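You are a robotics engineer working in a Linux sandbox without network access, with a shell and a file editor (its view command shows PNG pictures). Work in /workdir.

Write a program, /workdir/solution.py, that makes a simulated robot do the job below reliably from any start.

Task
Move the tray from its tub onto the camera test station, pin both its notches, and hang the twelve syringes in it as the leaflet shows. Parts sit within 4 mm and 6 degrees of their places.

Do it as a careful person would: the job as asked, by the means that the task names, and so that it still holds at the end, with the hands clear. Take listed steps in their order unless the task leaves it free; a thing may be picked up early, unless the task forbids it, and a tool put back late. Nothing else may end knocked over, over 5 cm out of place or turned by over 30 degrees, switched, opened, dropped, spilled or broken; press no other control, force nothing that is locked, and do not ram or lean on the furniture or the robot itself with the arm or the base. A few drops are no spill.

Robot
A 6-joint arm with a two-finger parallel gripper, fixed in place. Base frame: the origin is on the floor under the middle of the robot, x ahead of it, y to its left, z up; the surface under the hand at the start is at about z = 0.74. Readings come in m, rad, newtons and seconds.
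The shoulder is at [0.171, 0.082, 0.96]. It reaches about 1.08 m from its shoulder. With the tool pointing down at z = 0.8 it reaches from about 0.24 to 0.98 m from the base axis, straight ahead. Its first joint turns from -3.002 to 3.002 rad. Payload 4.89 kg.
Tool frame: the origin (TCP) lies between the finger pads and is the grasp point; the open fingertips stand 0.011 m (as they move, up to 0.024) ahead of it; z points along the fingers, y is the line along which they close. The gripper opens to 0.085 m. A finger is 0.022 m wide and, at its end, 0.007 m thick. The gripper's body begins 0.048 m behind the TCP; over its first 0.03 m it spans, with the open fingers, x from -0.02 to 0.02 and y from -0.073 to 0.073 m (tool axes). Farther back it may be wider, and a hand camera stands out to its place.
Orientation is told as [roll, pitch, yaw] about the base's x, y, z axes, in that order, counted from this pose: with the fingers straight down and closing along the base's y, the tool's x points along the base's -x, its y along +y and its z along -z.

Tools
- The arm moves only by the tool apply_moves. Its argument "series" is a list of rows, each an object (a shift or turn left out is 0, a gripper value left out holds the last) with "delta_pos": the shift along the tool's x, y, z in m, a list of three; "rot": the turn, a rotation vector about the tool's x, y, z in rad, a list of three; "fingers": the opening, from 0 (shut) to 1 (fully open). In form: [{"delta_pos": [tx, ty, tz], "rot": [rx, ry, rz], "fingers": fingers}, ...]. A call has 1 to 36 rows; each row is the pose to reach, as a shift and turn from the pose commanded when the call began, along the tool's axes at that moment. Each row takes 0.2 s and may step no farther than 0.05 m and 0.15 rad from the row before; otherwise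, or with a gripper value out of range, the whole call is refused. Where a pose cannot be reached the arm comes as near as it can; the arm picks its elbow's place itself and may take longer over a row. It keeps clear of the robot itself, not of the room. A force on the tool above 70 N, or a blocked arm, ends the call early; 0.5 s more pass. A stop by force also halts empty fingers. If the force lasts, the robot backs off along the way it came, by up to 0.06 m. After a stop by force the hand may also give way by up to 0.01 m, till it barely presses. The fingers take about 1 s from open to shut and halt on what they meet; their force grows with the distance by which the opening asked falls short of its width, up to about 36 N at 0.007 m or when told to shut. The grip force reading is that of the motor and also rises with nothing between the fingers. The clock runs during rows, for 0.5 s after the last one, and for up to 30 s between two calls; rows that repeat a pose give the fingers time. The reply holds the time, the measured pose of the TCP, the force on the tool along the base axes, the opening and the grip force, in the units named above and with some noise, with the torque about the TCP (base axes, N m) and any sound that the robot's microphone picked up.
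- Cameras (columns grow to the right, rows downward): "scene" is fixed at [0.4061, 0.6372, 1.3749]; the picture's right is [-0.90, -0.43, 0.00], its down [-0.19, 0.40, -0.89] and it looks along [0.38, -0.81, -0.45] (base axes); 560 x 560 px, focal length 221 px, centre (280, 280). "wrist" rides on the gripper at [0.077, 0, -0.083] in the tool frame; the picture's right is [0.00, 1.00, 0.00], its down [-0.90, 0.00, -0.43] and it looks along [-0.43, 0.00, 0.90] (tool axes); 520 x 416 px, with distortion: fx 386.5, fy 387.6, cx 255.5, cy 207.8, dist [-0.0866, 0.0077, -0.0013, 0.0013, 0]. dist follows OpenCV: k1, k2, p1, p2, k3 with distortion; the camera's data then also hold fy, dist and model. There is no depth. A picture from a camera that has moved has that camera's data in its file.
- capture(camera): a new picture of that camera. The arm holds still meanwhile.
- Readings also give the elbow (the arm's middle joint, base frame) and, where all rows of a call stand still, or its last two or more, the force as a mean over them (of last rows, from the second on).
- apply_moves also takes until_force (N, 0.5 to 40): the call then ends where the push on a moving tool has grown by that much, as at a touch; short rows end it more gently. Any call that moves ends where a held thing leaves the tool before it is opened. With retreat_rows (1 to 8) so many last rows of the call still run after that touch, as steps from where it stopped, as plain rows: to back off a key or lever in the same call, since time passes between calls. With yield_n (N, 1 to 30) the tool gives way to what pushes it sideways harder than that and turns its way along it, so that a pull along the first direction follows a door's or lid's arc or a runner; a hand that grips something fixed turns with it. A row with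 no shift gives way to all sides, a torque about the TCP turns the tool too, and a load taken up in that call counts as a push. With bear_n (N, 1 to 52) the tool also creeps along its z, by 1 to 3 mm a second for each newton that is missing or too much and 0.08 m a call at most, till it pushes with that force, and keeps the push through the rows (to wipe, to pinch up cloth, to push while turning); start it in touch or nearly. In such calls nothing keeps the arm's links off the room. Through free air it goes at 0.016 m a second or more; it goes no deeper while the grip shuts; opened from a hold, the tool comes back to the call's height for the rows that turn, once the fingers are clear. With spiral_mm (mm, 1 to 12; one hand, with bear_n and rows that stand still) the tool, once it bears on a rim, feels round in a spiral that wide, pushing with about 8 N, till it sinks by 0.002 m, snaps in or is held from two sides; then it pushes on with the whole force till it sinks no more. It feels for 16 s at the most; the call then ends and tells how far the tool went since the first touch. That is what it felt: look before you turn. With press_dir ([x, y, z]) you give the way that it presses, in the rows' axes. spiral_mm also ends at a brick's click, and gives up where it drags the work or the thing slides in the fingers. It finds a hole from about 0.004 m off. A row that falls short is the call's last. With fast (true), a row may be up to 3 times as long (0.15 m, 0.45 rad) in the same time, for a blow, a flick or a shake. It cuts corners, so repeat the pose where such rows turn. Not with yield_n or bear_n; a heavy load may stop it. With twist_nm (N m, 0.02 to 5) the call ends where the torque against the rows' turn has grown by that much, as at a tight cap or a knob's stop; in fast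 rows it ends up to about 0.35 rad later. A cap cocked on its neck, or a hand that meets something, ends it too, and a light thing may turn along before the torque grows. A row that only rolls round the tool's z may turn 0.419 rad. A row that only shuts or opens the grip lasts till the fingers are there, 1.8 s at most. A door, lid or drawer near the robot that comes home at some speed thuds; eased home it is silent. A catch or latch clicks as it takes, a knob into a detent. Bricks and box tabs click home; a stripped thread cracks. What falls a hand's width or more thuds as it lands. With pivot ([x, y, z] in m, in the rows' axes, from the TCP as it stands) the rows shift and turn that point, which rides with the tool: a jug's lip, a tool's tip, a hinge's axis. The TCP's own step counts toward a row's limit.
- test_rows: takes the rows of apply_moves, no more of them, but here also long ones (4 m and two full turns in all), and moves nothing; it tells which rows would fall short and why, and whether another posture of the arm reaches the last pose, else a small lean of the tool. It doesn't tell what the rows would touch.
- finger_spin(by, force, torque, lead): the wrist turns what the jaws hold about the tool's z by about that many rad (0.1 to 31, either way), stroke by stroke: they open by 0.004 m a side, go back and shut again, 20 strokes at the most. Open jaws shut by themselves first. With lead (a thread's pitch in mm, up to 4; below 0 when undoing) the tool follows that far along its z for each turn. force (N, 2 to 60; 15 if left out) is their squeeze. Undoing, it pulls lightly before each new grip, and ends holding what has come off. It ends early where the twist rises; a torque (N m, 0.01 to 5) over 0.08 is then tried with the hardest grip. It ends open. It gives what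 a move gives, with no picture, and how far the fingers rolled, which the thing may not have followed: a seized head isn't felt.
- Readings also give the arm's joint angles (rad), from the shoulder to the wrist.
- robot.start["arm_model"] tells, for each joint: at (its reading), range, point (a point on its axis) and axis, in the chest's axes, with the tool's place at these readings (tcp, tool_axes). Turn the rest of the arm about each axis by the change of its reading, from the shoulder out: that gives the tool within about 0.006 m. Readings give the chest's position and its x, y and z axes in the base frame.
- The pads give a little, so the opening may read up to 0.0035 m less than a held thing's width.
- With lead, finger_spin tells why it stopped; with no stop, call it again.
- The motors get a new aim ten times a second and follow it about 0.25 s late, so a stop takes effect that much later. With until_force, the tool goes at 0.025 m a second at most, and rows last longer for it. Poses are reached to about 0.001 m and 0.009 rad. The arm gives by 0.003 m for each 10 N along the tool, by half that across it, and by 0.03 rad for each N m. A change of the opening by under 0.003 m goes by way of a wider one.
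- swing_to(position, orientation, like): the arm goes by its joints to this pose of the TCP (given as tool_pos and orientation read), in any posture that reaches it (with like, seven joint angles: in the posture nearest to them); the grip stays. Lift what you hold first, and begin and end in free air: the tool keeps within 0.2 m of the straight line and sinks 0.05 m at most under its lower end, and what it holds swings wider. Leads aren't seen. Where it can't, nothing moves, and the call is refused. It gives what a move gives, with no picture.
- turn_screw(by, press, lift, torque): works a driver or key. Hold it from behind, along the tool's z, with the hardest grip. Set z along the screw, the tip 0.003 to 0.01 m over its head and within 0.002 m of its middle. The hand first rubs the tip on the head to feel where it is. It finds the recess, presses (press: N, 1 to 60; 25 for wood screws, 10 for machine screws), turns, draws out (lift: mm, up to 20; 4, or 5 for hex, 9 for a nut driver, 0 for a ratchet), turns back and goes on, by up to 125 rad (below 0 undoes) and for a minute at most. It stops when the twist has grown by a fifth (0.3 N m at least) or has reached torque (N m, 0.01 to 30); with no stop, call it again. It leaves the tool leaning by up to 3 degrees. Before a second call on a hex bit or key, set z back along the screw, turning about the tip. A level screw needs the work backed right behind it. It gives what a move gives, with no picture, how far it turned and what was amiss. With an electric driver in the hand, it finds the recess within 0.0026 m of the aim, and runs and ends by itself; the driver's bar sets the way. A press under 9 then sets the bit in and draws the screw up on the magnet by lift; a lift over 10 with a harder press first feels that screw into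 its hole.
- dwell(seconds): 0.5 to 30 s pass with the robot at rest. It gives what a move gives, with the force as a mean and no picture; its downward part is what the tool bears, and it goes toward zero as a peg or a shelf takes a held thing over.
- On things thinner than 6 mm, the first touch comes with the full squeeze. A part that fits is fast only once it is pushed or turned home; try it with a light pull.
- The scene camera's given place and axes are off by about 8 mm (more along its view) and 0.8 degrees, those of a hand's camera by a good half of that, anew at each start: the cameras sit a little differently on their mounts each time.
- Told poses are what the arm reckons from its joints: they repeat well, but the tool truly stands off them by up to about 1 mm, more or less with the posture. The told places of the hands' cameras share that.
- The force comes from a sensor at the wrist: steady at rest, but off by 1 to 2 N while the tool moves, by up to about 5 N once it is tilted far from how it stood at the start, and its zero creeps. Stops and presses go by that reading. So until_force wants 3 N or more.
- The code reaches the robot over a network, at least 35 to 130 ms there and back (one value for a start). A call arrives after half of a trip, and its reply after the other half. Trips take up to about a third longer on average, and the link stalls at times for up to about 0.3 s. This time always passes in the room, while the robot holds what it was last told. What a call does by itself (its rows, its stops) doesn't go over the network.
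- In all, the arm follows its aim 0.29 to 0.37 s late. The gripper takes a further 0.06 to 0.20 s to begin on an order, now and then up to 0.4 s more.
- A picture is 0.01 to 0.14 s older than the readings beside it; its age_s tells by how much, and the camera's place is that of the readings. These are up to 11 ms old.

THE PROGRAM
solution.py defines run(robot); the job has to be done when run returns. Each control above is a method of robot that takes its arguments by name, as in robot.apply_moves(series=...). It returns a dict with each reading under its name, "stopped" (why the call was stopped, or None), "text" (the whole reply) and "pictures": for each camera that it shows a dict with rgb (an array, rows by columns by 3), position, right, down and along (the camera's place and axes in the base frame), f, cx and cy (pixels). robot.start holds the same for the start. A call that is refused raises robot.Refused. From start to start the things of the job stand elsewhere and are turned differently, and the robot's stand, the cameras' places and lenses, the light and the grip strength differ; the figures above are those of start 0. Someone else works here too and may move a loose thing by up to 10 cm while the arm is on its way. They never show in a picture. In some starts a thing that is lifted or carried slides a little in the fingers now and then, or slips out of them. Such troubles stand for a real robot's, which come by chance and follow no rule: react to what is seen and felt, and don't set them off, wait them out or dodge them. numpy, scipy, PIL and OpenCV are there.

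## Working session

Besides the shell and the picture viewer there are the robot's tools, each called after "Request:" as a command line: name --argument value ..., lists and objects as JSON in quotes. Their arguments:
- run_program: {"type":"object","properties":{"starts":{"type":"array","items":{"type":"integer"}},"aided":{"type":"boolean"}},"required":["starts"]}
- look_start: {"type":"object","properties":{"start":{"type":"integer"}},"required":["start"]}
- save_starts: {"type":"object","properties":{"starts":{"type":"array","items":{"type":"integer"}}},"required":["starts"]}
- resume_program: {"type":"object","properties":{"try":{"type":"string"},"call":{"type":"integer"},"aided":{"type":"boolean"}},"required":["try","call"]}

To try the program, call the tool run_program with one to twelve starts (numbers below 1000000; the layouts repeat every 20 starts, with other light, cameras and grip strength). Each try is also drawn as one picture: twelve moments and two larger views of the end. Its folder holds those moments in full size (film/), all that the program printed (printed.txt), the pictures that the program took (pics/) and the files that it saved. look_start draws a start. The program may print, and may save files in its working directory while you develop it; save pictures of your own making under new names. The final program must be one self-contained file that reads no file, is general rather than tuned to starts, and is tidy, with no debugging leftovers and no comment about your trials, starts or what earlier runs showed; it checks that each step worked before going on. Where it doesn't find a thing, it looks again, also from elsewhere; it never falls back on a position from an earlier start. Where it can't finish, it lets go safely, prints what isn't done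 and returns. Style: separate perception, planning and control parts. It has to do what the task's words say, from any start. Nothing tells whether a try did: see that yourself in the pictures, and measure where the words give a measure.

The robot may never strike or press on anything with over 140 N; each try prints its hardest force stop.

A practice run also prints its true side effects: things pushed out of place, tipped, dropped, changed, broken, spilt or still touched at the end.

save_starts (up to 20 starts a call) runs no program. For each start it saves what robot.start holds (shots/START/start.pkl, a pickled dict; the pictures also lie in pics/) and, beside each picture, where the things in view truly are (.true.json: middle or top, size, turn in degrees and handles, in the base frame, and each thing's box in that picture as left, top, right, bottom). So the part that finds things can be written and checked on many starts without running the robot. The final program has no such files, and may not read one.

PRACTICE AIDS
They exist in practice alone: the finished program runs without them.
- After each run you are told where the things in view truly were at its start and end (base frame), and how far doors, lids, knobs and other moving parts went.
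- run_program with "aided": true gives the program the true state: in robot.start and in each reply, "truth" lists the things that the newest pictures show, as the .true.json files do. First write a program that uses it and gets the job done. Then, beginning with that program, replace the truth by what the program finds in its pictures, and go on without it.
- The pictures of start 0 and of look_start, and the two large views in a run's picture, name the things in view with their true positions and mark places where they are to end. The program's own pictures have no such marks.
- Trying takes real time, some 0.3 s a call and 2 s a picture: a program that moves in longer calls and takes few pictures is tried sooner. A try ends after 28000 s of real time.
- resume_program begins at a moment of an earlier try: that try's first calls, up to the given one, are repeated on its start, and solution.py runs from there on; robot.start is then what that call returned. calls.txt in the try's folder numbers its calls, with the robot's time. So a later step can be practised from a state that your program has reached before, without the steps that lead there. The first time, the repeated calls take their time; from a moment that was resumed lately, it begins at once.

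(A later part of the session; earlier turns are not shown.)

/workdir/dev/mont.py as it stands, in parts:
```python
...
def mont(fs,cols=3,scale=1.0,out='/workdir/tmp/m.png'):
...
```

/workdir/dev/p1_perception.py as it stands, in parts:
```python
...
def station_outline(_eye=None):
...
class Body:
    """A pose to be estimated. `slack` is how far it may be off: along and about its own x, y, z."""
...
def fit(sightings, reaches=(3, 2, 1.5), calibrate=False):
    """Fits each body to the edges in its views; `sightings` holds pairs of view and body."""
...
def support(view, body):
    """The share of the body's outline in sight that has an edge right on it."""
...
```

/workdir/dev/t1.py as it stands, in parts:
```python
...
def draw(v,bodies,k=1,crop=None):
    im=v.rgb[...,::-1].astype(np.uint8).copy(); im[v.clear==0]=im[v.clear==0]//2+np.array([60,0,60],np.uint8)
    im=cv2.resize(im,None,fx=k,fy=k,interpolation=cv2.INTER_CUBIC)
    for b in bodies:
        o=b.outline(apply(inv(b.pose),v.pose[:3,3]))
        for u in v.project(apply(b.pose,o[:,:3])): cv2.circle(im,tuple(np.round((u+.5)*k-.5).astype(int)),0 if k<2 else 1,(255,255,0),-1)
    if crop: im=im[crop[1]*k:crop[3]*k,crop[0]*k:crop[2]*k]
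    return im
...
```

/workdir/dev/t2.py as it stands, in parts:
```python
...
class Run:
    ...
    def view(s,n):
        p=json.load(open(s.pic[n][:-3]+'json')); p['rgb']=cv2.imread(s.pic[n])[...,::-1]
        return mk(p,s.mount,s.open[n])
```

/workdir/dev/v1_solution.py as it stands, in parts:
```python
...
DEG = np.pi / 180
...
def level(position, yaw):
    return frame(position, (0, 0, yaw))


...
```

Request:
run_program --starts '[2,7,9,21,22,23,24,25,26,27,28,29]' --aided true

```text
start 2: the program ran to its end; ended at 473 s after 265 calls; force stops 0; side effects: none; picture: runs/010_start2/film.png
truly, at the start (base frame, m): wide-bore test tray middle [0.98, -0.095, 0.826], turned -135.0 degrees; locating pin middle [0.477, -0.357, 0.841], turned 45.0 degrees; locating pin middle [0.435, -0.4, 0.841], turned 45.0 degrees; red test syringe middle [0.647, -0.499, 0.815], turned 45.0 degrees; red test syringe middle [0.608, -0.46, 0.815], turned 45.0 degrees; red test syringe middle [0.569, -0.421, 0.815], turned 45.0 degrees; red test syringe middle [0.53, -0.382, 0.815], turned 45.0 degrees; blue test syringe middle [0.612, -0.534, 0.815], turned 45.0 degrees; blue test syringe middle [0.573, -0.495, 0.815], turned 45.0 degrees; blue test syringe middle [0.534, -0.456, 0.815], turned 45.0 degrees; blue test syringe middle [0.495, -0.417, 0.815], turned 45.0 degrees; green test syringe middle [0.576, -0.569, 0.815], turned 45.0 degrees; green test syringe middle [0.537, -0.53, 0.815], turned 45.0 degrees; green test syringe middle [0.499, -0.491, 0.815], turned 45.0 degrees; green test syringe middle [0.46, -0.453, 0.815], turned 45.0 degrees
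truly, at the end (base frame, m): wide-bore test tray middle [0.725, -0.264, 0.845], turned -135.0 degrees; locating pin middle [0.811, -0.18, 0.834], turned 45.0 degrees; locating pin middle [0.639, -0.351, 0.834], turned 45.0 degrees; red test syringe middle [0.713, -0.18, 0.827], turned 45.0 degrees; red test syringe middle [0.67, -0.282, 0.827], turned 49.0 degrees; red test syringe middle [0.731, -0.294, 0.827], turned 45.0 degrees; red test syringe middle [0.833, -0.252, 0.827], turned 45.0 degrees; blue test syringe middle [0.616, -0.276, 0.827], turned 45.0 degrees; blue test syringe middle [0.767, -0.186, 0.827], turned 45.0 degrees; blue test syringe middle [0.683, -0.342, 0.827], turned 45.0 degrees; blue test syringe middle [0.784, -0.3, 0.827], turned 45.0 degrees; green test syringe middle [0.665, -0.228, 0.827], turned 45.0 degrees; green test syringe middle [0.719, -0.234, 0.827], turned 45.0 degrees; green test syringe middle [0.779, -0.246, 0.827], turned 45.0 degrees; green test syringe middle [0.737, -0.348, 0.827], turned 45.0 degrees; leaflet middle [0.917, -0.544, 0.873], turned -139.0 degrees

start 7: the program ran to its end; ended at 482 s after 268 calls; force stops 0; side effects: none; picture: runs/010_start7/film.png
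truly, at the start (base frame, m): wide-bore test tray middle [1.053, 0.119, 0.826], turned -145.0 degrees; locating pin middle [0.548, -0.216, 0.841], turned 45.0 degrees; locating pin middle [0.506, -0.258, 0.841], turned 45.0 degrees; red test syringe middle [0.679, -0.318, 0.815], turned 45.0 degrees; red test syringe middle [0.64, -0.279, 0.815], turned 45.0 degrees; red test syringe middle [0.601, -0.241, 0.815], turned 45.0 degrees; blue test syringe middle [0.643, -0.354, 0.815], turned 45.0 degrees; blue test syringe middle [0.605, -0.315, 0.815], turned 45.0 degrees; blue test syringe middle [0.566, -0.276, 0.815], turned 45.0 degrees; green test syringe middle [0.647, -0.428, 0.815], turned 45.0 degrees; green test syringe middle [0.608, -0.389, 0.815], turned 45.0 degrees; green test syringe middle [0.569, -0.35, 0.815], turned 45.0 degrees; green test syringe middle [0.53, -0.311, 0.815], turned 45.0 degrees
truly, at the end (base frame, m): wide-bore test tray middle [0.795, -0.123, 0.845], turned -135.0 degrees; locating pin middle [0.881, -0.038, 0.834], turned 45.0 degrees; locating pin middle [0.71, -0.209, 0.834], turned 45.0 degrees; red test syringe middle [0.783, -0.039, 0.827], turned 44.0 degrees; red test syringe middle [0.741, -0.141, 0.827], turned 45.0 degrees; red test syringe middle [0.802, -0.154, 0.827], turned 45.0 degrees; red test syringe middle [0.904, -0.111, 0.827], turned 45.0 degrees; blue test syringe middle [0.687, -0.135, 0.827], turned 45.0 degrees; blue test syringe middle [0.837, -0.045, 0.827], turned 45.0 degrees; blue test syringe middle [0.754, -0.201, 0.827], turned 46.0 degrees; blue test syringe middle [0.856, -0.159, 0.827], turned 45.0 degrees; green test syringe middle [0.735, -0.087, 0.827], turned 45.0 degrees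; green test syringe middle [0.789, -0.093, 0.827], turned 45.0 degrees; green test syringe middle [0.85, -0.106, 0.827], turned 45.0 degrees; green test syringe middle [0.808, -0.207, 0.827], turned 45.0 degrees; leaflet middle [1.098, -0.31, 0.873], turned -127.0 degrees

start 9: the program ran to its end; ended at 479 s after 267 calls; force stops 0; side effects: none; picture: runs/010_start9/film.png
truly, at the start (base frame, m): wide-bore test tray middle [0.897, 0.03, 0.826], turned -128.0 degrees; locating pin middle [0.442, -0.322, 0.841], turned 45.0 degrees; locating pin middle [0.4, -0.364, 0.841], turned 45.0 degrees; red test syringe middle [0.612, -0.463, 0.815], turned 45.0 degrees; red test syringe middle [0.573, -0.424, 0.815], turned 45.0 degrees; red test syringe middle [0.534, -0.385, 0.815], turned 45.0 degrees; red test syringe middle [0.495, -0.346, 0.815], turned 45.0 degrees; blue test syringe middle [0.576, -0.499, 0.815], turned 45.0 degrees; blue test syringe middle [0.537, -0.46, 0.815], turned 45.0 degrees; blue test syringe middle [0.499, -0.421, 0.815], turned 45.0 degrees; blue test syringe middle [0.46, -0.382, 0.815], turned 45.0 degrees; green test syringe middle [0.541, -0.534, 0.815], turned 45.0 degrees; green test syringe middle [0.502, -0.495, 0.815], turned 45.0 degrees; green test syringe middle [0.463, -0.456, 0.815], turned 45.0 degrees; green test syringe middle [0.424, -0.417, 0.815], turned 45.0 degrees
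truly, at the end (base frame, m): wide-bore test tray middle [0.689, -0.23, 0.845], turned -135.0 degrees; locating pin middle [0.775, -0.144, 0.834], turned 45.0 degrees; locating pin middle [0.603, -0.315, 0.834], turned 45.0 degrees; red test syringe middle [0.678, -0.145, 0.827], turned 45.0 degrees; red test syringe middle [0.635, -0.246, 0.827], turned 45.0 degrees; red test syringe middle [0.696, -0.26, 0.827], turned 45.0 degrees; red test syringe middle [0.797, -0.218, 0.827], turned 45.0 degrees; blue test syringe middle [0.581, -0.241, 0.827], turned 45.0 degrees; blue test syringe middle [0.731, -0.151, 0.827], turned 45.0 degrees; blue test syringe middle [0.648, -0.308, 0.827], turned 47.0 degrees; blue test syringe middle [0.749, -0.266, 0.827], turned 46.0 degrees; green test syringe middle [0.629, -0.193, 0.827], turned 45.0 degrees; green test syringe middle [0.683, -0.199, 0.827], turned 45.0 degrees; green test syringe middle [0.744, -0.213, 0.827], turned 45.0 degrees; green test syringe middle [0.701, -0.314, 0.827], turned 45.0 degrees; leaflet middle [0.966, -0.421, 0.873], turned -149.0 degrees

start 21: the program ran to its end; ended at 475 s after 281 calls; force stops 0; side effects: none; picture: runs/010_start21/film.png
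truly, at the start (base frame, m): wide-bore test tray middle [0.946, 0.162, 0.826], turned -105.0 degrees; locating pin middle [0.442, -0.18, 0.841], turned 45.0 degrees; locating pin middle [0.4, -0.223, 0.841], turned 45.0 degrees; red test syringe middle [0.612, -0.322, 0.815], turned 45.0 degrees; red test syringe middle [0.573, -0.283, 0.815], turned 45.0 degrees; red test syringe middle [0.534, -0.244, 0.815], turned 45.0 degrees; red test syringe middle [0.495, -0.205, 0.815], turned 45.0 degrees; blue test syringe middle [0.576, -0.357, 0.815], turned 45.0 degrees; blue test syringe middle [0.537, -0.318, 0.815], turned 45.0 degrees; blue test syringe middle [0.499, -0.279, 0.815], turned 45.0 degrees; blue test syringe middle [0.46, -0.24, 0.815], turned 45.0 degrees; green test syringe middle [0.541, -0.392, 0.815], turned 45.0 degrees; green test syringe middle [0.502, -0.354, 0.815], turned 45.0 degrees; green test syringe middle [0.463, -0.315, 0.815], turned 45.0 degrees; green test syringe middle [0.424, -0.276, 0.815], turned 45.0 degrees
truly, at the end (base frame, m): wide-bore test tray middle [0.689, -0.088, 0.845], turned -135.0 degrees; locating pin middle [0.775, -0.003, 0.834], turned 45.0 degrees; locating pin middle [0.603, -0.174, 0.834], turned 45.0 degrees; red test syringe middle [0.677, -0.003, 0.827], turned 45.0 degrees; red test syringe middle [0.634, -0.106, 0.827], turned 45.0 degrees; red test syringe middle [0.695, -0.119, 0.827], turned 45.0 degrees; red test syringe middle [0.796, -0.076, 0.827], turned 45.0 degrees; blue test syringe middle [0.58, -0.1, 0.827], turned 45.0 degrees; blue test syringe middle [0.731, -0.01, 0.827], turned 45.0 degrees; blue test syringe middle [0.647, -0.166, 0.827], turned 45.0 degrees; blue test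 syringe middle [0.749, -0.124, 0.827], turned 45.0 degrees; green test syringe middle [0.629, -0.052, 0.827], turned 45.0 degrees; green test syringe middle [0.682, -0.057, 0.827], turned 45.0 degrees; green test syringe middle [0.743, -0.07, 0.827], turned 45.0 degrees; green test syringe middle [0.701, -0.171, 0.827], turned 45.0 degrees; leaflet middle [0.883, -0.412, 0.873], turned -130.0 degrees

start 22: the program ran to its end; ended at 446 s after 265 calls; force stops 0; side effects: none; picture: runs/010_start22/film.png
truly, at the start (base frame, m): wide-bore test tray middle [0.98, -0.095, 0.826], turned -135.0 degrees; locating pin middle [0.477, -0.357, 0.841], turned 45.0 degrees; locating pin middle [0.435, -0.4, 0.841], turned 45.0 degrees; red test syringe middle [0.647, -0.499, 0.815], turned 45.0 degrees; red test syringe middle [0.608, -0.46, 0.815], turned 45.0 degrees; red test syringe middle [0.569, -0.421, 0.815], turned 45.0 degrees; red test syringe middle [0.53, -0.382, 0.815], turned 45.0 degrees; blue test syringe middle [0.612, -0.534, 0.815], turned 45.0 degrees; blue test syringe middle [0.573, -0.495, 0.815], turned 45.0 degrees; blue test syringe middle [0.534, -0.456, 0.815], turned 45.0 degrees; blue test syringe middle [0.495, -0.417, 0.815], turned 45.0 degrees; green test syringe middle [0.499, -0.491, 0.815], turned 45.0 degrees; green test syringe middle [0.46, -0.453, 0.815], turned 45.0 degrees
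truly, at the end (base frame, m): wide-bore test tray middle [0.725, -0.264, 0.845], turned -135.0 degrees; locating pin middle [0.81, -0.179, 0.834], turned 45.0 degrees; locating pin middle [0.639, -0.351, 0.834], turned 45.0 degrees; red test syringe middle [0.712, -0.18, 0.827], turned 45.0 degrees; red test syringe middle [0.67, -0.282, 0.827], turned 45.0 degrees; red test syringe middle [0.73, -0.295, 0.827], turned 45.0 degrees; red test syringe middle [0.833, -0.252, 0.827], turned 45.0 degrees; blue test syringe middle [0.616, -0.276, 0.827], turned 45.0 degrees; blue test syringe middle [0.766, -0.185, 0.827], turned 45.0 degrees; blue test syringe middle [0.683, -0.343, 0.827], turned 45.0 degrees; blue test syringe middle [0.784, -0.3, 0.827], turned 45.0 degrees; green test syringe middle [0.665, -0.228, 0.827], turned 45.0 degrees; green test syringe middle [0.718, -0.233, 0.827], turned 45.0 degrees; green test syringe middle [0.779, -0.246, 0.827], turned 45.0 degrees; green test syringe middle [0.737, -0.348, 0.827], turned 45.0 degrees; leaflet middle [0.917, -0.544, 0.873], turned -139.0 degrees

start 23: the program ran to its end; ended at 465 s after 268 calls; force stops 0; side effects: none; picture: runs/010_start23/film.png
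truly, at the start (base frame, m): wide-bore test tray middle [0.974, 0.125, 0.826], turned -150.0 degrees; locating pin middle [0.442, -0.18, 0.841], turned 45.0 degrees; locating pin middle [0.4, -0.223, 0.841], turned 45.0 degrees; red test syringe middle [0.612, -0.322, 0.815], turned 45.0 degrees; red test syringe middle [0.573, -0.283, 0.815], turned 45.0 degrees; red test syringe middle [0.534, -0.244, 0.815], turned 45.0 degrees; red test syringe middle [0.495, -0.205, 0.815], turned 45.0 degrees; blue test syringe middle [0.576, -0.357, 0.815], turned 45.0 degrees; blue test syringe middle [0.537, -0.318, 0.815], turned 45.0 degrees; blue test syringe middle [0.499, -0.279, 0.815], turned 45.0 degrees; blue test syringe middle [0.46, -0.24, 0.815], turned 45.0 degrees; green test syringe middle [0.541, -0.392, 0.815], turned 45.0 degrees; green test syringe middle [0.502, -0.354, 0.815], turned 45.0 degrees; green test syringe middle [0.463, -0.315, 0.815], turned 45.0 degrees; green test syringe middle [0.424, -0.276, 0.815], turned 45.0 degrees; green clean-room t-shirt middle [0.255, -0.686, 0.76], its own corners (two of the hem, then the upper outer ends) [[0.02, -0.582, 0.742], [0.22, -0.611, 0.741], [0.287, -0.673, 0.758], [0.049, -0.52, 0.745]], the middle of its top edge [0.302, -0.589, 0.747], 24% lying open
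truly, at the end (base frame, m): wide-bore test tray middle [0.689, -0.087, 0.845], turned -135.0 degrees; locating pin middle [0.775, -0.002, 0.834], turned 45.0 degrees; locating pin middle [0.604, -0.173, 0.834], turned 45.0 degrees; red test syringe middle [0.677, -0.003, 0.827], turned 45.0 degrees; red test syringe middle [0.635, -0.105, 0.827], turned 45.0 degrees; red test syringe middle [0.696, -0.118, 0.827], turned 45.0 degrees; red test syringe middle [0.797, -0.075, 0.827], turned 45.0 degrees; blue test syringe middle [0.581, -0.099, 0.827], turned 45.0 degrees; blue test syringe middle [0.731, -0.009, 0.827], turned 45.0 degrees; blue test syringe middle [0.648, -0.165, 0.827], turned 45.0 degrees; blue test syringe middle [0.749, -0.123, 0.827], turned 45.0 degrees; green test syringe middle [0.629, -0.051, 0.827], turned 45.0 degrees; green test syringe middle [0.683, -0.057, 0.827], turned 45.0 degrees; green test syringe middle [0.744, -0.07, 0.827], turned 45.0 degrees; green test syringe middle [0.701, -0.172, 0.827], turned 45.0 degrees; leaflet middle [0.877, -0.363, 0.873], turned -151.0 degrees

start 24: the program ran to its end; ended at 476 s after 267 calls; force stops 0; side effects: none; picture: runs/010_start24/film.png
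truly, at the start (base frame, m): wide-bore test tray middle [0.925, 0.099, 0.826], turned -132.0 degrees; locating pin middle [0.407, -0.216, 0.841], turned 45.0 degrees; locating pin middle [0.364, -0.258, 0.841], turned 45.0 degrees; red test syringe middle [0.576, -0.357, 0.815], turned 45.0 degrees; red test syringe middle [0.537, -0.318, 0.815], turned 45.0 degrees; red test syringe middle [0.499, -0.279, 0.815], turned 45.0 degrees; red test syringe middle [0.46, -0.24, 0.815], turned 45.0 degrees; blue test syringe middle [0.541, -0.392, 0.815], turned 45.0 degrees; blue test syringe middle [0.502, -0.354, 0.815], turned 45.0 degrees; blue test syringe middle [0.463, -0.315, 0.815], turned 45.0 degrees; blue test syringe middle [0.424, -0.276, 0.815], turned 45.0 degrees; green test syringe middle [0.506, -0.428, 0.815], turned 45.0 degrees; green test syringe middle [0.467, -0.389, 0.815], turned 45.0 degrees; green test syringe middle [0.428, -0.35, 0.815], turned 45.0 degrees; green test syringe middle [0.389, -0.311, 0.815], turned 45.0 degrees
truly, at the end (base frame, m): wide-bore test tray middle [0.653, -0.124, 0.845], turned -135.0 degrees; locating pin middle [0.74, -0.038, 0.834], turned 45.0 degrees; locating pin middle [0.568, -0.209, 0.834], turned 45.0 degrees; red test syringe middle [0.641, -0.04, 0.827], turned 45.0 degrees; red test syringe middle [0.599, -0.142, 0.827], turned 46.0 degrees; red test syringe middle [0.66, -0.154, 0.827], turned 45.0 degrees; red test syringe middle [0.762, -0.112, 0.827], turned 45.0 degrees; blue test syringe middle [0.545, -0.136, 0.827], turned 44.0 degrees; blue test syringe middle [0.695, -0.045, 0.827], turned 45.0 degrees; blue test syringe middle [0.612, -0.203, 0.827], turned 55.0 degrees; blue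 test syringe middle [0.713, -0.16, 0.827], turned 45.0 degrees; green test syringe middle [0.593, -0.087, 0.827], turned 45.0 degrees; green test syringe middle [0.647, -0.093, 0.827], turned 45.0 degrees; green test syringe middle [0.708, -0.105, 0.827], turned 45.0 degrees; green test syringe middle [0.666, -0.207, 0.827], turned 45.0 degrees; leaflet middle [0.96, -0.281, 0.873], turned -123.0 degrees

start 25: the program ran to its end; ended at 452 s after 267 calls; force stops 0; side effects: none; picture: runs/010_start25/film.png
truly, at the start (base frame, m): wide-bore test tray middle [0.988, 0.048, 0.826], turned -132.0 degrees; locating pin middle [0.477, -0.286, 0.841], turned 45.0 degrees; locating pin middle [0.435, -0.329, 0.841], turned 45.0 degrees; red test syringe middle [0.647, -0.428, 0.815], turned 45.0 degrees; red test syringe middle [0.608, -0.389, 0.815], turned 45.0 degrees; red test syringe middle [0.569, -0.35, 0.815], turned 45.0 degrees; red test syringe middle [0.53, -0.311, 0.815], turned 45.0 degrees; blue test syringe middle [0.612, -0.463, 0.815], turned 45.0 degrees; blue test syringe middle [0.573, -0.424, 0.815], turned 45.0 degrees; blue test syringe middle [0.534, -0.385, 0.815], turned 45.0 degrees; blue test syringe middle [0.495, -0.346, 0.815], turned 45.0 degrees; green test syringe middle [0.576, -0.499, 0.815], turned 45.0 degrees; green test syringe middle [0.537, -0.46, 0.815], turned 45.0 degrees; green test syringe middle [0.499, -0.421, 0.815], turned 45.0 degrees; green test syringe middle [0.46, -0.382, 0.815], turned 45.0 degrees
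truly, at the end (base frame, m): wide-bore test tray middle [0.724, -0.195, 0.845], turned -135.0 degrees; locating pin middle [0.81, -0.109, 0.834], turned 45.0 degrees; locating pin middle [0.639, -0.28, 0.834], turned 45.0 degrees; red test syringe middle [0.713, -0.11, 0.827], turned 45.0 degrees; red test syringe middle [0.67, -0.212, 0.827], turned 45.0 degrees; red test syringe middle [0.73, -0.225, 0.827], turned 45.0 degrees; red test syringe middle [0.832, -0.183, 0.827], turned 45.0 degrees; blue test syringe middle [0.616, -0.207, 0.827], turned 45.0 degrees; blue test syringe middle [0.766, -0.116, 0.827], turned 45.0 degrees; blue test syringe middle [0.682, -0.273, 0.827], turned 45.0 degrees; blue test syringe middle [0.784, -0.231, 0.827], turned 45.0 degrees; green test syringe middle [0.664, -0.158, 0.827], turned 45.0 degrees; green test syringe middle [0.718, -0.164, 0.827], turned 45.0 degrees; green test syringe middle [0.778, -0.177, 0.827], turned 52.0 degrees; green test syringe middle [0.736, -0.279, 0.827], turned 45.0 degrees; leaflet middle [1.023, -0.369, 0.873], turned -148.0 degrees

start 26: the program ran to its end; ended at 449 s after 265 calls; force stops 0; side effects: none; picture: runs/010_start26/film.png
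truly, at the start (base frame, m): wide-bore test tray middle [0.877, 0.065, 0.826], turned -143.0 degrees; locating pin middle [0.407, -0.286, 0.841], turned 45.0 degrees; locating pin middle [0.364, -0.329, 0.841], turned 45.0 degrees; red test syringe middle [0.576, -0.428, 0.815], turned 45.0 degrees; red test syringe middle [0.537, -0.389, 0.815], turned 45.0 degrees; red test syringe middle [0.499, -0.35, 0.815], turned 45.0 degrees; red test syringe middle [0.46, -0.311, 0.815], turned 45.0 degrees; blue test syringe middle [0.541, -0.463, 0.815], turned 45.0 degrees; blue test syringe middle [0.502, -0.424, 0.815], turned 45.0 degrees; blue test syringe middle [0.463, -0.385, 0.815], turned 45.0 degrees; blue test syringe middle [0.424, -0.346, 0.815], turned 45.0 degrees; green test syringe middle [0.506, -0.499, 0.815], turned 45.0 degrees; green test syringe middle [0.467, -0.46, 0.815], turned 45.0 degrees; green test syringe middle [0.428, -0.421, 0.815], turned 45.0 degrees; green test syringe middle [0.389, -0.382, 0.815], turned 45.0 degrees
truly, at the end (base frame, m): wide-bore test tray middle [0.654, -0.194, 0.845], turned -135.0 degrees; locating pin middle [0.74, -0.109, 0.834], turned 45.0 degrees; locating pin middle [0.568, -0.28, 0.834], turned 45.0 degrees; red test syringe middle [0.642, -0.11, 0.827], turned 44.0 degrees; red test syringe middle [0.599, -0.211, 0.827], turned 45.0 degrees; red test syringe middle [0.66, -0.224, 0.827], turned 45.0 degrees; red test syringe middle [0.762, -0.182, 0.827], turned 45.0 degrees; blue test syringe middle [0.546, -0.205, 0.827], turned 45.0 degrees; blue test syringe middle [0.696, -0.116, 0.827], turned 45.0 degrees; blue test syringe middle [0.612, -0.272, 0.827], turned 45.0 degrees; blue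 test syringe middle [0.714, -0.23, 0.827], turned 45.0 degrees; green test syringe middle [0.594, -0.158, 0.827], turned 45.0 degrees; green test syringe middle [0.648, -0.163, 0.827], turned 45.0 degrees; green test syringe middle [0.708, -0.176, 0.827], turned 45.0 degrees; green test syringe middle [0.666, -0.279, 0.827], turned 45.0 degrees; leaflet middle [0.832, -0.502, 0.873], turned -141.0 degrees

start 27: the program ran to its end; ended at 450 s after 268 calls; force stops 0; side effects: none; picture: runs/010_start27/film.png
truly, at the start (base frame, m): wide-bore test tray middle [1.053, 0.12, 0.826], turned -145.0 degrees; locating pin middle [0.548, -0.216, 0.841], turned 45.0 degrees; locating pin middle [0.506, -0.258, 0.841], turned 45.0 degrees; red test syringe middle [0.718, -0.357, 0.815], turned 45.0 degrees; red test syringe middle [0.679, -0.318, 0.815], turned 45.0 degrees; red test syringe middle [0.64, -0.279, 0.815], turned 45.0 degrees; red test syringe middle [0.601, -0.24, 0.815], turned 45.0 degrees; blue test syringe middle [0.682, -0.392, 0.815], turned 45.0 degrees; blue test syringe middle [0.643, -0.354, 0.815], turned 45.0 degrees; blue test syringe middle [0.605, -0.315, 0.815], turned 45.0 degrees; blue test syringe middle [0.566, -0.276, 0.815], turned 45.0 degrees; green test syringe middle [0.647, -0.428, 0.815], turned 45.0 degrees; green test syringe middle [0.608, -0.389, 0.815], turned 45.0 degrees; green test syringe middle [0.569, -0.35, 0.815], turned 45.0 degrees; green test syringe middle [0.53, -0.311, 0.815], turned 45.0 degrees
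truly, at the end (base frame, m): wide-bore test tray middle [0.796, -0.123, 0.845], turned -135.0 degrees; locating pin middle [0.881, -0.038, 0.834], turned 45.0 degrees; locating pin middle [0.71, -0.209, 0.834], turned 45.0 degrees; red test syringe middle [0.784, -0.038, 0.827], turned 45.0 degrees; red test syringe middle [0.742, -0.14, 0.827], turned 45.0 degrees; red test syringe middle [0.803, -0.153, 0.827], turned 45.0 degrees; red test syringe middle [0.904, -0.111, 0.827], turned 45.0 degrees; blue test syringe middle [0.688, -0.135, 0.827], turned 45.0 degrees; blue test syringe middle [0.838, -0.045, 0.827], turned 45.0 degrees; blue test syringe middle [0.754, -0.202, 0.827], turned 45.0 degrees; blue test syringe middle [0.856, -0.159, 0.827], turned 51.0 degrees; green test syringe middle [0.736, -0.086, 0.827], turned 45.0 degrees; green test syringe middle [0.79, -0.092, 0.827], turned 45.0 degrees; green test syringe middle [0.851, -0.106, 0.827], turned 45.0 degrees; green test syringe middle [0.808, -0.208, 0.827], turned 45.0 degrees; leaflet middle [1.098, -0.31, 0.873], turned -127.0 degrees

start 28: the program ran to its end; ended at 454 s after 267 calls; force stops 0; side effects: none; picture: runs/010_start28/film.png
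truly, at the start (base frame, m): wide-bore test tray middle [0.909, 0.071, 0.826], turned -123.0 degrees; locating pin middle [0.407, -0.216, 0.841], turned 45.0 degrees; locating pin middle [0.364, -0.258, 0.841], turned 45.0 degrees; red test syringe middle [0.576, -0.357, 0.815], turned 45.0 degrees; red test syringe middle [0.537, -0.318, 0.815], turned 45.0 degrees; red test syringe middle [0.499, -0.279, 0.815], turned 45.0 degrees; red test syringe middle [0.46, -0.24, 0.815], turned 45.0 degrees; blue test syringe middle [0.424, -0.276, 0.815], turned 45.0 degrees; green test syringe middle [0.389, -0.311, 0.815], turned 45.0 degrees
truly, at the end (base frame, m): wide-bore test tray middle [0.654, -0.125, 0.845], turned -135.0 degrees; locating pin middle [0.739, -0.038, 0.834], turned 45.0 degrees; locating pin middle [0.568, -0.209, 0.834], turned 45.0 degrees; red test syringe middle [0.642, -0.04, 0.827], turned 45.0 degrees; red test syringe middle [0.599, -0.143, 0.827], turned 45.0 degrees; red test syringe middle [0.661, -0.155, 0.827], turned 45.0 degrees; red test syringe middle [0.762, -0.113, 0.827], turned 45.0 degrees; blue test syringe middle [0.546, -0.136, 0.827], turned 45.0 degrees; blue test syringe middle [0.695, -0.046, 0.827], turned 45.0 degrees; blue test syringe middle [0.612, -0.203, 0.827], turned 45.0 degrees; blue test syringe middle [0.715, -0.161, 0.827], turned 45.0 degrees; green test syringe middle [0.594, -0.088, 0.827], turned 45.0 degrees; green test syringe middle [0.647, -0.095, 0.827], turned 45.0 degrees; green test syringe middle [0.709, -0.108, 0.827], turned 45.0 degrees; green test syringe middle [0.666, -0.209, 0.827], turned 45.0 degrees; leaflet middle [0.868, -0.388, 0.873], turned -145.0 degrees

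start 29: the program ran to its end; ended at 465 s after 265 calls; force stops 0; side effects: none; picture: runs/010_start29/film.png
truly, at the start (base frame, m): wide-bore test tray middle [0.897, 0.03, 0.826], turned -128.0 degrees; locating pin middle [0.442, -0.322, 0.841], turned 45.0 degrees; locating pin middle [0.4, -0.364, 0.841], turned 45.0 degrees; red test syringe middle [0.612, -0.463, 0.815], turned 45.0 degrees; red test syringe middle [0.573, -0.424, 0.815], turned 45.0 degrees; red test syringe middle [0.534, -0.385, 0.815], turned 45.0 degrees; red test syringe middle [0.495, -0.346, 0.815], turned 45.0 degrees; blue test syringe middle [0.576, -0.499, 0.815], turned 45.0 degrees; blue test syringe middle [0.537, -0.46, 0.815], turned 45.0 degrees; blue test syringe middle [0.499, -0.421, 0.815], turned 45.0 degrees; blue test syringe middle [0.46, -0.382, 0.815], turned 45.0 degrees; green test syringe middle [0.541, -0.534, 0.815], turned 45.0 degrees; green test syringe middle [0.502, -0.495, 0.815], turned 45.0 degrees; green test syringe middle [0.463, -0.456, 0.815], turned 45.0 degrees; green test syringe middle [0.424, -0.417, 0.815], turned 45.0 degrees; green clean-room t-shirt middle [0.255, -0.828, 0.76], its own corners (two of the hem, then the upper outer ends) [[0.02, -0.724, 0.742], [0.22, -0.752, 0.741], [0.287, -0.814, 0.758], [0.049, -0.661, 0.745]], the middle of its top edge [0.302, -0.73, 0.747], 24% lying open
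truly, at the end (base frame, m): wide-bore test tray middle [0.689, -0.23, 0.845], turned -135.0 degrees; locating pin middle [0.774, -0.144, 0.834], turned 45.0 degrees; locating pin middle [0.604, -0.315, 0.834], turned 45.0 degrees; red test syringe middle [0.676, -0.146, 0.827], turned 45.0 degrees; red test syringe middle [0.634, -0.248, 0.827], turned 45.0 degrees; red test syringe middle [0.695, -0.26, 0.827], turned 45.0 degrees; red test syringe middle [0.797, -0.217, 0.827], turned 45.0 degrees; blue test syringe middle [0.58, -0.243, 0.827], turned 45.0 degrees; blue test syringe middle [0.73, -0.152, 0.827], turned 45.0 degrees; blue test syringe middle [0.648, -0.309, 0.827], turned 45.0 degrees; blue test syringe middle [0.749, -0.266, 0.827], turned 45.0 degrees; green test syringe middle [0.628, -0.194, 0.827], turned 45.0 degrees; green test syringe middle [0.682, -0.2, 0.827], turned 45.0 degrees; green test syringe middle [0.743, -0.212, 0.827], turned 45.0 degrees; green test syringe middle [0.701, -0.314, 0.827], turned 45.0 degrees; leaflet middle [0.966, -0.421, 0.873], turned -149.0 degrees
```

```bash
cd /workdir; python3 dev/summ.py runs/010_start*
```

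```text
===== runs/010_start2
   last #265 
===== runs/010_start21
   last #281 
===== runs/010_start22
   last #265 
===== runs/010_start23
                   #25 TRUTH MOVED suction cup ([1.195, 0.495, 0.766], 45.0, 0)
                   #28 TRUTH MOVED suction cup ([1.234, 0.456, 0.766], 45.0, 0)
   last #268 
===== runs/010_start24
  SYRINGE 16 red 2 #214 inserted False [ 0.1399 -0.1027 -2.7758]
  SYRINGE 23 blue  #262 inserted False [ 0.6228  0.1335 -3.3645]
   last #267 
===== runs/010_start25
                   #21 TRUTH MOVED suction cup ([1.23, 0.389, 0.766], 45.0, 0)
                   #24 TRUTH MOVED suction cup ([1.269, 0.35, 0.766], 45.0, 0)
                   #24 TRUTH MOVED suction cup ([1.23, 0.389, 0.766], 45.0, 0)
                   #24 TRUTH MOVED suction cup ([1.191, 0.428, 0.766], 45.0, 0)
                   #27 TRUTH MOVED suction cup ([1.269, 0.35, 0.766], 45.0, 0)
                   #27 TRUTH MOVED suction cup ([1.23, 0.389, 0.766], 45.0, 0)
  PIN              #54 inserted True [ 0.2245 -0.0987  1.5745]
  SYRINGE 7 green  #128 held [  2.414    0.0123 -30.8738] [ 0.2043  0.1114 -0.0426] 0.978 [ 0.4998 -0.4214  0.9712]
   last #267 
===== runs/010_start26
   last #265 
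===== runs/010_start27
  SYRINGE 2 blue 4 #99 held [ -0.3731   0.4451 -28.3693] [ 0.0032 -0.4996  0.0105] 0.956 [ 0.8567 -0.1595  0.9748]
   last #268 
===== runs/010_start28
  PIN              #54 inserted True [ 0.0537 -0.1522  1.8   ]
   last #267 
===== runs/010_start29
                   #22 TRUTH MOVED suction cup ([1.234, 0.315, 0.766], 45.0, 0)
   last #265 
===== runs/010_start7
                   #28 TRUTH MOVED test tray tub ([1.053, 0.12, 0.788], -145.0, 0)
  SYRINGE 11 blue  #161 held [  0.7858   0.7608 -13.7667] [0.0032 0.1634 0.0243] 0.955 [ 0.6064 -0.3142  0.9884]
   last #268 
===== runs/010_start9
  PIN              #54 inserted True [ 0.3543 -0.3977  1.8515]
  SYRINGE 14 green #192 held [ 0.2295  0.1661 -0.4067] [-0.2144 -0.0447  0.    ] 0.678 [ 0.5041 -0.4937  1.0012]
  SYRINGE 14 green #194 held [ 0.1299 -0.2108 -0.0809] [-0.2116 -0.0506  0.0001] 0.686 [ 0.6851 -0.1983  1.0029]
   last #267 
```

```bash
cd /workdir; cat > /tmp/a.py <<'E'
import glob,re,numpy as np
np.set_printoptions(precision=2,suppress=True,linewidth=150)
def nums(s): return [float(x) for x in re.findall(r'-?\d+\.?\d*(?:e-?\d+)?',s)]
from collections import defaultdict
D=defaultdict(list)
import sys
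for d in glob.glob('runs/%s_*'%sys.argv[1]):
    cur='tray';k=0;st=0
    for l in open(d+'/log.txt'):
        s=l.strip()
        if s.startswith('PIN'): cur='pin';k=0;st=0
        if s.startswith('SYR'): cur='syr';k=0;st=0
        for key,n in (('held',7),('gripped',6),('inserted',3),('standing',7),('local',4),('seated',7),('set down',3)):
            if s.startswith(key):
                v=nums(s)[:n]
                if key=='held':
                    k+=1; key+=str(min(k,3))
                    if abs(v[2])>4: continue
                if key=='standing': st+=1; key+=str(st)
                D[cur,key].append(v)
for k in sorted(D):
    a=np.array(D[k]); print(k,len(a),'\n   mean',a.mean(0),'sd',a.std(0),'\n   min',a.min(0),'max',a.max(0))
E
python3 /tmp/a.py 010; grep -B6 -A6 "inserted False" runs/010_start24/log.txt | cut -c1-170 | head -14; grep -h -o "w 0.01[67][0-9]* [0-9.]*" runs/010_start*/log.txt | awk '{print int($3)}' | sort -n | uniq -c | tr '\n' ' '
```

```text
('pin', 'gripped') 24 
   mean [-0.14 -0.01 -0.16 -0.   -0.06  0.09] sd [0.24 0.28 0.34 0.24 0.2  0.23] 
   min [-0.57 -0.64 -0.78 -0.4  -0.4  -0.34] max [0.36 0.56 0.45 0.52 0.34 0.45]
('pin', 'held1') 24 
   mean [ 0.59  0.2   0.22 -0.02 -0.09 -0.    0.89] sd [0.22 0.51 0.18 0.05 0.02 0.   0.04] 
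   min [ 0.03 -0.72 -0.14 -0.11 -0.13 -0.01  0.78] max [ 0.96  0.96  0.64  0.05 -0.05  0.    0.95]
('pin', 'held2') 24 
   mean [ 0.18 -0.03 -0.28 -0.02 -0.04  0.    0.93] sd [0.18 0.19 0.23 0.05 0.03 0.   0.02] 
   min [-0.19 -0.38 -0.72 -0.14 -0.1  -0.01  0.88] max [0.65 0.38 0.2  0.06 0.03 0.   0.96]
('pin', 'held3') 24 
   mean [-0.18  0.04  0.31  0.    0.03  0.    0.91] sd [0.23 0.19 0.24 0.06 0.03 0.   0.03] 
   min [-0.79 -0.27 -0.05 -0.11 -0.01 -0.01  0.87] max [0.16 0.49 0.83 0.1  0.09 0.   0.96]
('pin', 'inserted') 24 
   mean [ 0.25 -0.07  1.08] sd [0.25 0.27 0.37] 
   min [-0.14 -0.58  0.27] max [0.92 0.4  1.85]
('pin', 'local') 24 
   mean [0.09 0.09 0.09 0.96] sd [0.22 0.43 0.27 0.05] 
   min [-0.31 -1.   -0.63  0.73] max [0.52 0.86 0.56 0.99]
('pin', 'standing1') 24 
   mean [-0.08 -0.02  0.26  0.82  2.83  0.    0.99] sd [0.17 0.3  0.03 1.07 0.91 0.   0.01] 
   min [-0.44 -0.54  0.2  -1.    1.47 -0.    0.97] max [ 0.3   0.64  0.33  2.49  4.22 -0.    1.  ]
('pin', 'standing2') 24 
   mean [-0.29 -0.04  0.31  0.38  4.86  0.    0.98] sd [0.23 0.26 0.07 4.01 1.68 0.   0.03] 
   min [-0.69 -0.59  0.17 -6.42  2.14 -0.    0.89] max [ 0.22  0.32  0.42  7.56  8.3  -0.    1.  ]
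('syr', 'gripped') 144 
   mean [-0.07  0.04  0.03  0.01  0.03  0.02] sd [0.33 0.34 0.33 0.21 0.19 0.21] 
   min [-0.93 -0.77 -0.78 -0.52 -0.52 -0.43] max [0.68 0.74 0.91 0.52 0.52 0.51]
('syr', 'held1') 142 
   mean [ 0.56  0.17 -0.42 -0.1  -0.02  0.    0.88] sd [0.26 0.43 0.37 0.31 0.04 0.01 0.04] 
   min [-0.14 -0.89 -2.09 -1.68 -0.12 -0.    0.68] max [1.32 1.34 0.42 0.28 0.15 0.07 0.98]
('syr', 'held2') 143 
   mean [ 0.07 -0.04  0.03 -0.03 -0.06 -0.    0.86] sd [0.23 0.24 0.33 0.08 0.05 0.   0.04] 
   min [-0.6  -0.82 -0.45 -0.33 -0.22 -0.    0.69] max [0.76 0.56 1.87 0.27 0.04 0.   0.99]
('syr', 'held3') 144 
   mean [-0.07  0.02  0.06 -0.01  0.03 -0.    0.86] sd [0.23 0.23 0.22 0.06 0.04 0.   0.04] 
   min [-0.81 -0.74 -0.56 -0.26 -0.11 -0.    0.74] max [0.48 0.48 0.7  0.22 0.18 0.   0.98]
('syr', 'inserted') 144 
   mean [ 0.09  0.01 -0.31] sd [0.4  0.4  0.41] 
   min [-0.86 -1.23 -3.36] max [1.05 0.97 0.48]
('syr', 'local') 144 
   mean [ 0.01 -0.09  0.02  0.82] sd [0.31 0.36 0.19 0.1 ] 
   min [-0.59 -1.21 -0.62  0.59] max [0.97 0.66 0.45 1.  ]
('syr', 'standing1') 144 
   mean [-0.17  0.05  0.3   0.14 -2.95  0.    0.99] sd [0.23 0.38 0.12 1.13 1.69 0.   0.02] 
   min [-0.68 -1.5   0.03 -2.52 -7.2   0.    0.89] max [0.41 0.92 0.62 2.76 1.61 0.   1.  ]
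('syr', 'standing2') 144 
   mean [-0.23  0.08 -0.11  0.98  0.68  0.    0.98] sd [0.36 0.4  0.14 1.25 2.83 0.   0.03] 
   min [-1.18 -1.06 -0.49 -2.37 -7.62  0.    0.87] max [0.71 0.89 0.15 3.81 8.37 0.   1.  ]
('tray', 'held1') 12 
   mean [-0.01  0.04  0.   -0.   -0.01 -0.04  0.98] sd [0.27 0.63 0.23 0.07 0.03 0.22 0.01] 
   min [-0.52 -1.41 -0.42 -0.14 -0.06 -0.6   0.96] max [0.37 1.08 0.43 0.14 0.04 0.37 0.99]
('tray', 'held2') 12 
   mean [ 0.05 -0.03  0.01 -0.02  0.   -0.04  0.98] sd [0.2  0.3  0.32 0.05 0.04 0.05 0.01] 
   min [-0.37 -0.42 -0.36 -0.1  -0.06 -0.15  0.96] max [0.42 0.58 0.64 0.06 0.08 0.04 0.99]
('tray', 'held3') 12 
   mean [ 0.06  0.02  0.04  0.   -0.    0.03  0.98] sd [0.24 0.2  0.26 0.06 0.03 0.03 0.01] 
   min [-0.23 -0.29 -0.4  -0.12 -0.04 -0.01  0.96] max [0.59 0.34 0.39 0.07 0.04 0.08 1.  ]
('tray', 'seated') 12 
   mean [-0.01 -0.02  0.21 -0.01 -0.09 -0.2   0.15] sd [0.44 0.54 0.24 0.44 0.67 0.32 0.07] 
   min [-0.69 -0.7  -0.17 -0.69 -1.   -0.91  0.02] max [1.04 1.06 0.75 1.04 1.14 0.17 0.35]
('tray', 'set down') 12 
   mean [-0.06 -0.11  0.15] sd [0.46 0.33 0.23] 
   min [-0.77 -0.53 -0.16] max [1.01 0.64 0.67]
   #212 capture
      TRUTH red test syringe [ 0.6   -0.142  0.915] 45.0 0
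held [-0.1598  0.3953 -0.1919] [ 0.02    0.0271 -0.0009] 0.875 [ 0.6006 -0.1422  0.9311]
local [-0.1696 -1.029  -0.0367] 0.795
   #213 apply_moves t 380.7 [ 0.5987 -0.1423  0.9614] [ 0.007  0.    -0.785] F [0.2, -1.2, -0.3] w 0.018 38.1 
   #214 apply_moves t 386.0 [ 0.5989 -0.1418  0.8755] [ 0.007 -0.002 -0.785] F [-0.1, -0.7, 2.2] w 0.018 37.8 
inserted False [ 0.1399 -0.1027 -2.7758]
   #215 apply_moves t 387.4 [ 0.5989 -0.1417  0.8745] [ 0.007  0.007 -0.786] F [0.0, -1.2, 0.0] w 0.03 0.0 
   #216 apply_moves t 388.9 [ 0.5992 -0.1411  0.9349] [ 0.007  0.007 -0.786] F [0.0, -1.1, -0.7] w 0.03 0.1 
   #217 capture
standing [-0.1931 -0.535   0.1465  0.4039 -1.6326  0.    ] 1.0 red
SYRINGE 19 red 3
   #218 apply_moves t 392.1 [ 0.5766 -0.3582  0.9266] [-0.002  0.001 -0.785] F [-0.3, -0.9, -0.4] w 0.032 0.0 
--
     22 22      53 23      26 24       9 33      17 34       6 35       7 37      21 38      23 39       2 40      14 42      18 43       4 44 
```

```bash
cd /workdir; cat > /tmp/a.py <<'E'
__name__='x'; exec(open('/workdir/dev/t2.py').read())
R=[];L=[]
for d in sorted(glob.glob('/workdir/runs/010_*')):
    r=Run(d)
    c=nums([l for l in r.L if l.startswith('calibrated')][-1]); st=level(c[6:9],c[9]*DEG)
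    ns=[n for n in r.after if any(t.startswith('local') for t in r.after[n])][:2]
    for k,n in enumerate(ns):
        v=r.view(n); out=[]
        for o in (station_outline,lambda e:station_outline()[:48]):
            b=Body(st,o,(0.002,0.002,0.001,0,0,0)); fit([(v,b)],(5,3,2)); out+=list(b.moved[:3]*1000)+[support(v,b)]
            if len(L)<4 and o is station_outline: L.append(draw(v,[b]))
        loc=nums([t for t in r.after[n] if t.startswith('local')][0])
        print(d[-8:],np.round(out,2),loc[:3])
mont(L,2,1.4)
E
python3 /tmp/a.py; grep -c "^leaflet" runs/0*/log.txt | cut -d: -f2 | sort | uniq -c
```

```text
0_start2 [0.58 0.12 0.01 0.53 0.54 0.09 0.09 0.75] [0.517, -0.0799, -0.1892]
0_start2 [ 0.54  0.99 -0.27  0.53  0.66  0.78  0.1   0.83] [0.4989, 0.3079, 0.4914]
_start21 [-0.3   0.52 -0.2   0.6  -0.26  0.38  0.05  0.88] [-0.3062, -0.3369, -0.1372]
_start21 [0.12 0.5  0.21 0.6  0.1  0.55 0.06 0.83] [0.1323, 0.5186, -0.0957]
_start22 [0.5  0.66 0.1  0.67 0.37 0.65 0.11 0.83] [0.131, 0.4999, -0.0808]
_start22 [0.15 0.15 0.02 0.64 0.2  0.01 0.19 0.83] [-0.1017, -0.341, 0.0032]
_start23 [ 0.67  0.92 -0.05  0.54  0.62  0.82  0.16  0.79] [0.3518, 0.859, -0.0321]
_start23 [ 0.67 -0.12 -0.16  0.59  0.79 -0.39  0.24  0.92] [0.3932, -1.0004, 0.2449]
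_start24 [-0.2  -0.    0.4   0.55 -0.29  0.18 -0.02  0.79] [-0.218, -0.1259, -0.0097]
_start24 [ 0.05 -0.   -0.04  0.57  0.05 -0.32  0.41  0.75] [0.0805, -0.0215, -0.2121]
_start25 [-0.18  0.47 -0.45  0.54 -0.13  0.15  0.16  0.83] [0.1321, -0.2458, 0.0004]
_start25 [-0.1   1.28  0.08  0.59  0.05  1.27  0.17  0.83] [0.2406, 0.8438, 0.5636]
_start26 [-0.1  -0.46 -0.1   0.51 -0.14 -0.47 -0.08  0.59] [-0.0245, 0.3432, -0.1099]
_start26 [-0.16  0.71  0.05  0.51 -0.06  0.66  0.11  0.71] [0.0737, 0.0218, 0.4532]
_start27 [-0.15  0.01  0.52  0.45 -0.17  0.22  0.01  0.62] [-0.1472, -0.3423, 0.1966]
_start27 [-0.05  0.5   0.45  0.64 -0.12  0.59  0.3   0.75] [-0.1148, 0.2247, 0.2842]
_start28 [0.43 0.27 0.53 0.6  0.19 0.48 0.07 0.67] [0.0724, 0.1003, 0.0751]
_start28 [ 0.11 -0.17  0.3   0.6   0.16 -0.09  0.17  0.83] [-0.0115, -0.1479, 0.0857]
_start29 [-0.22  0.92  0.39  0.65 -0.17  1.    0.25  0.75] [-0.1799, -0.008, 0.5012]
_start29 [-0.09  0.54  0.42  0.49 -0.12  0.6   0.33  0.71] [-0.1853, 0.6245, 0.1385]
0_start7 [ 0.24  0.21 -0.03  0.51  0.2   0.3  -0.13  0.75] [0.159, -0.2022, 0.0716]
0_start7 [-0.04  0.38  0.31  0.54 -0.08  0.59 -0.08  0.83] [0.0755, 0.2965, 0.2274]
0_start9 [0.35 0.   0.17 0.47 0.11 0.08 0.04 0.75] [0.2312, -0.2344, -0.6307]
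0_start9 [0.34 0.8  0.22 0.52 0.45 0.78 0.17 0.75] [0.2979, 0.6176, 0.3278]
     32 1
      1 3
      1 9
```

View /workdir/tmp/m.png

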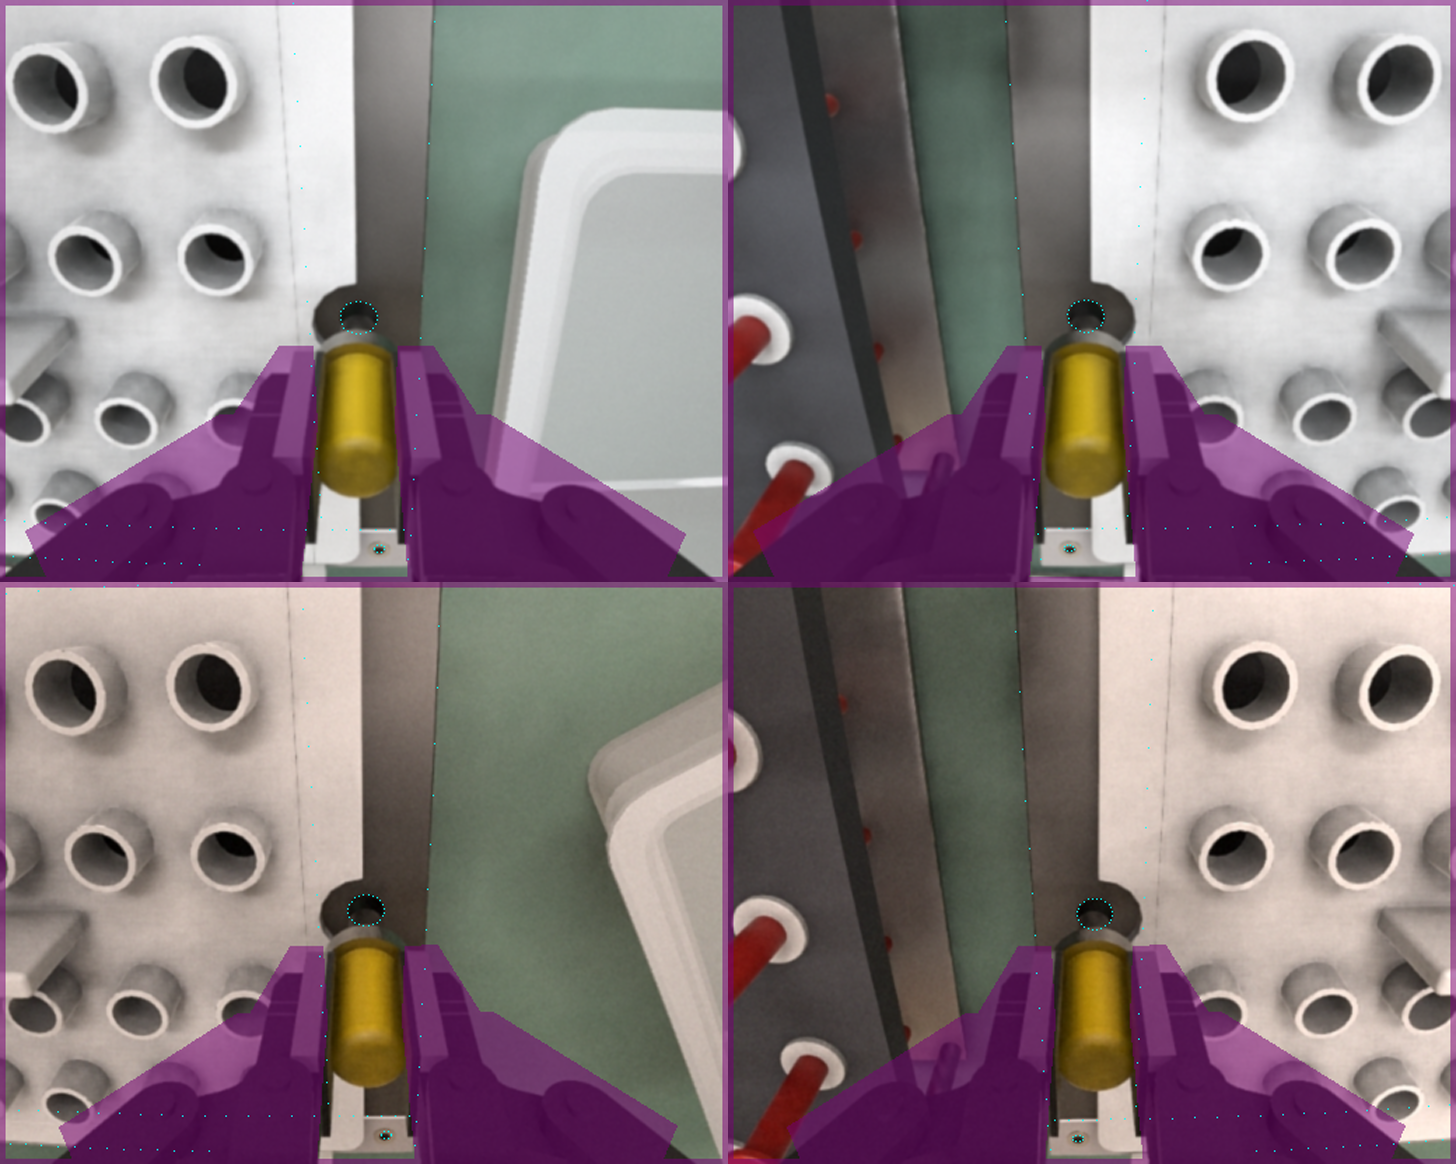

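```bash
cd /workdir; grep -c "^leaflet" runs/0*/log.txt | grep -v ":1$"; grep "^leaflet" runs/010_start21/log.txt | cut -c1-200; cat > /tmp/a.py <<'E'
__name__='x'; exec(open('/workdir/dev/t2.py').read())
L=[]
for d in ['010_start21','008_start1']:
    r=Run('/workdir/runs/'+d)
    ns=[n for n in r.after if any(t.startswith('leaflet') for t in r.after[n])]
    L+=[r.pic[n] for n in ns]
mont(L,4,0.8)
E
python3 /tmp/a.py
```

```text
runs/008_start1/log.txt:3
runs/010_start21/log.txt:9
leaflet None
leaflet None
leaflet None
leaflet None
leaflet None
leaflet None
leaflet None
leaflet None
leaflet {0: 'red', 2: 'blue', 4: 'green', 7: 'green', 9: 'red', 11: 'blue', 12: 'blue', 14: 'green', 16: 'red', 19: 'red', 21: 'green', 23: 'blue'}
```

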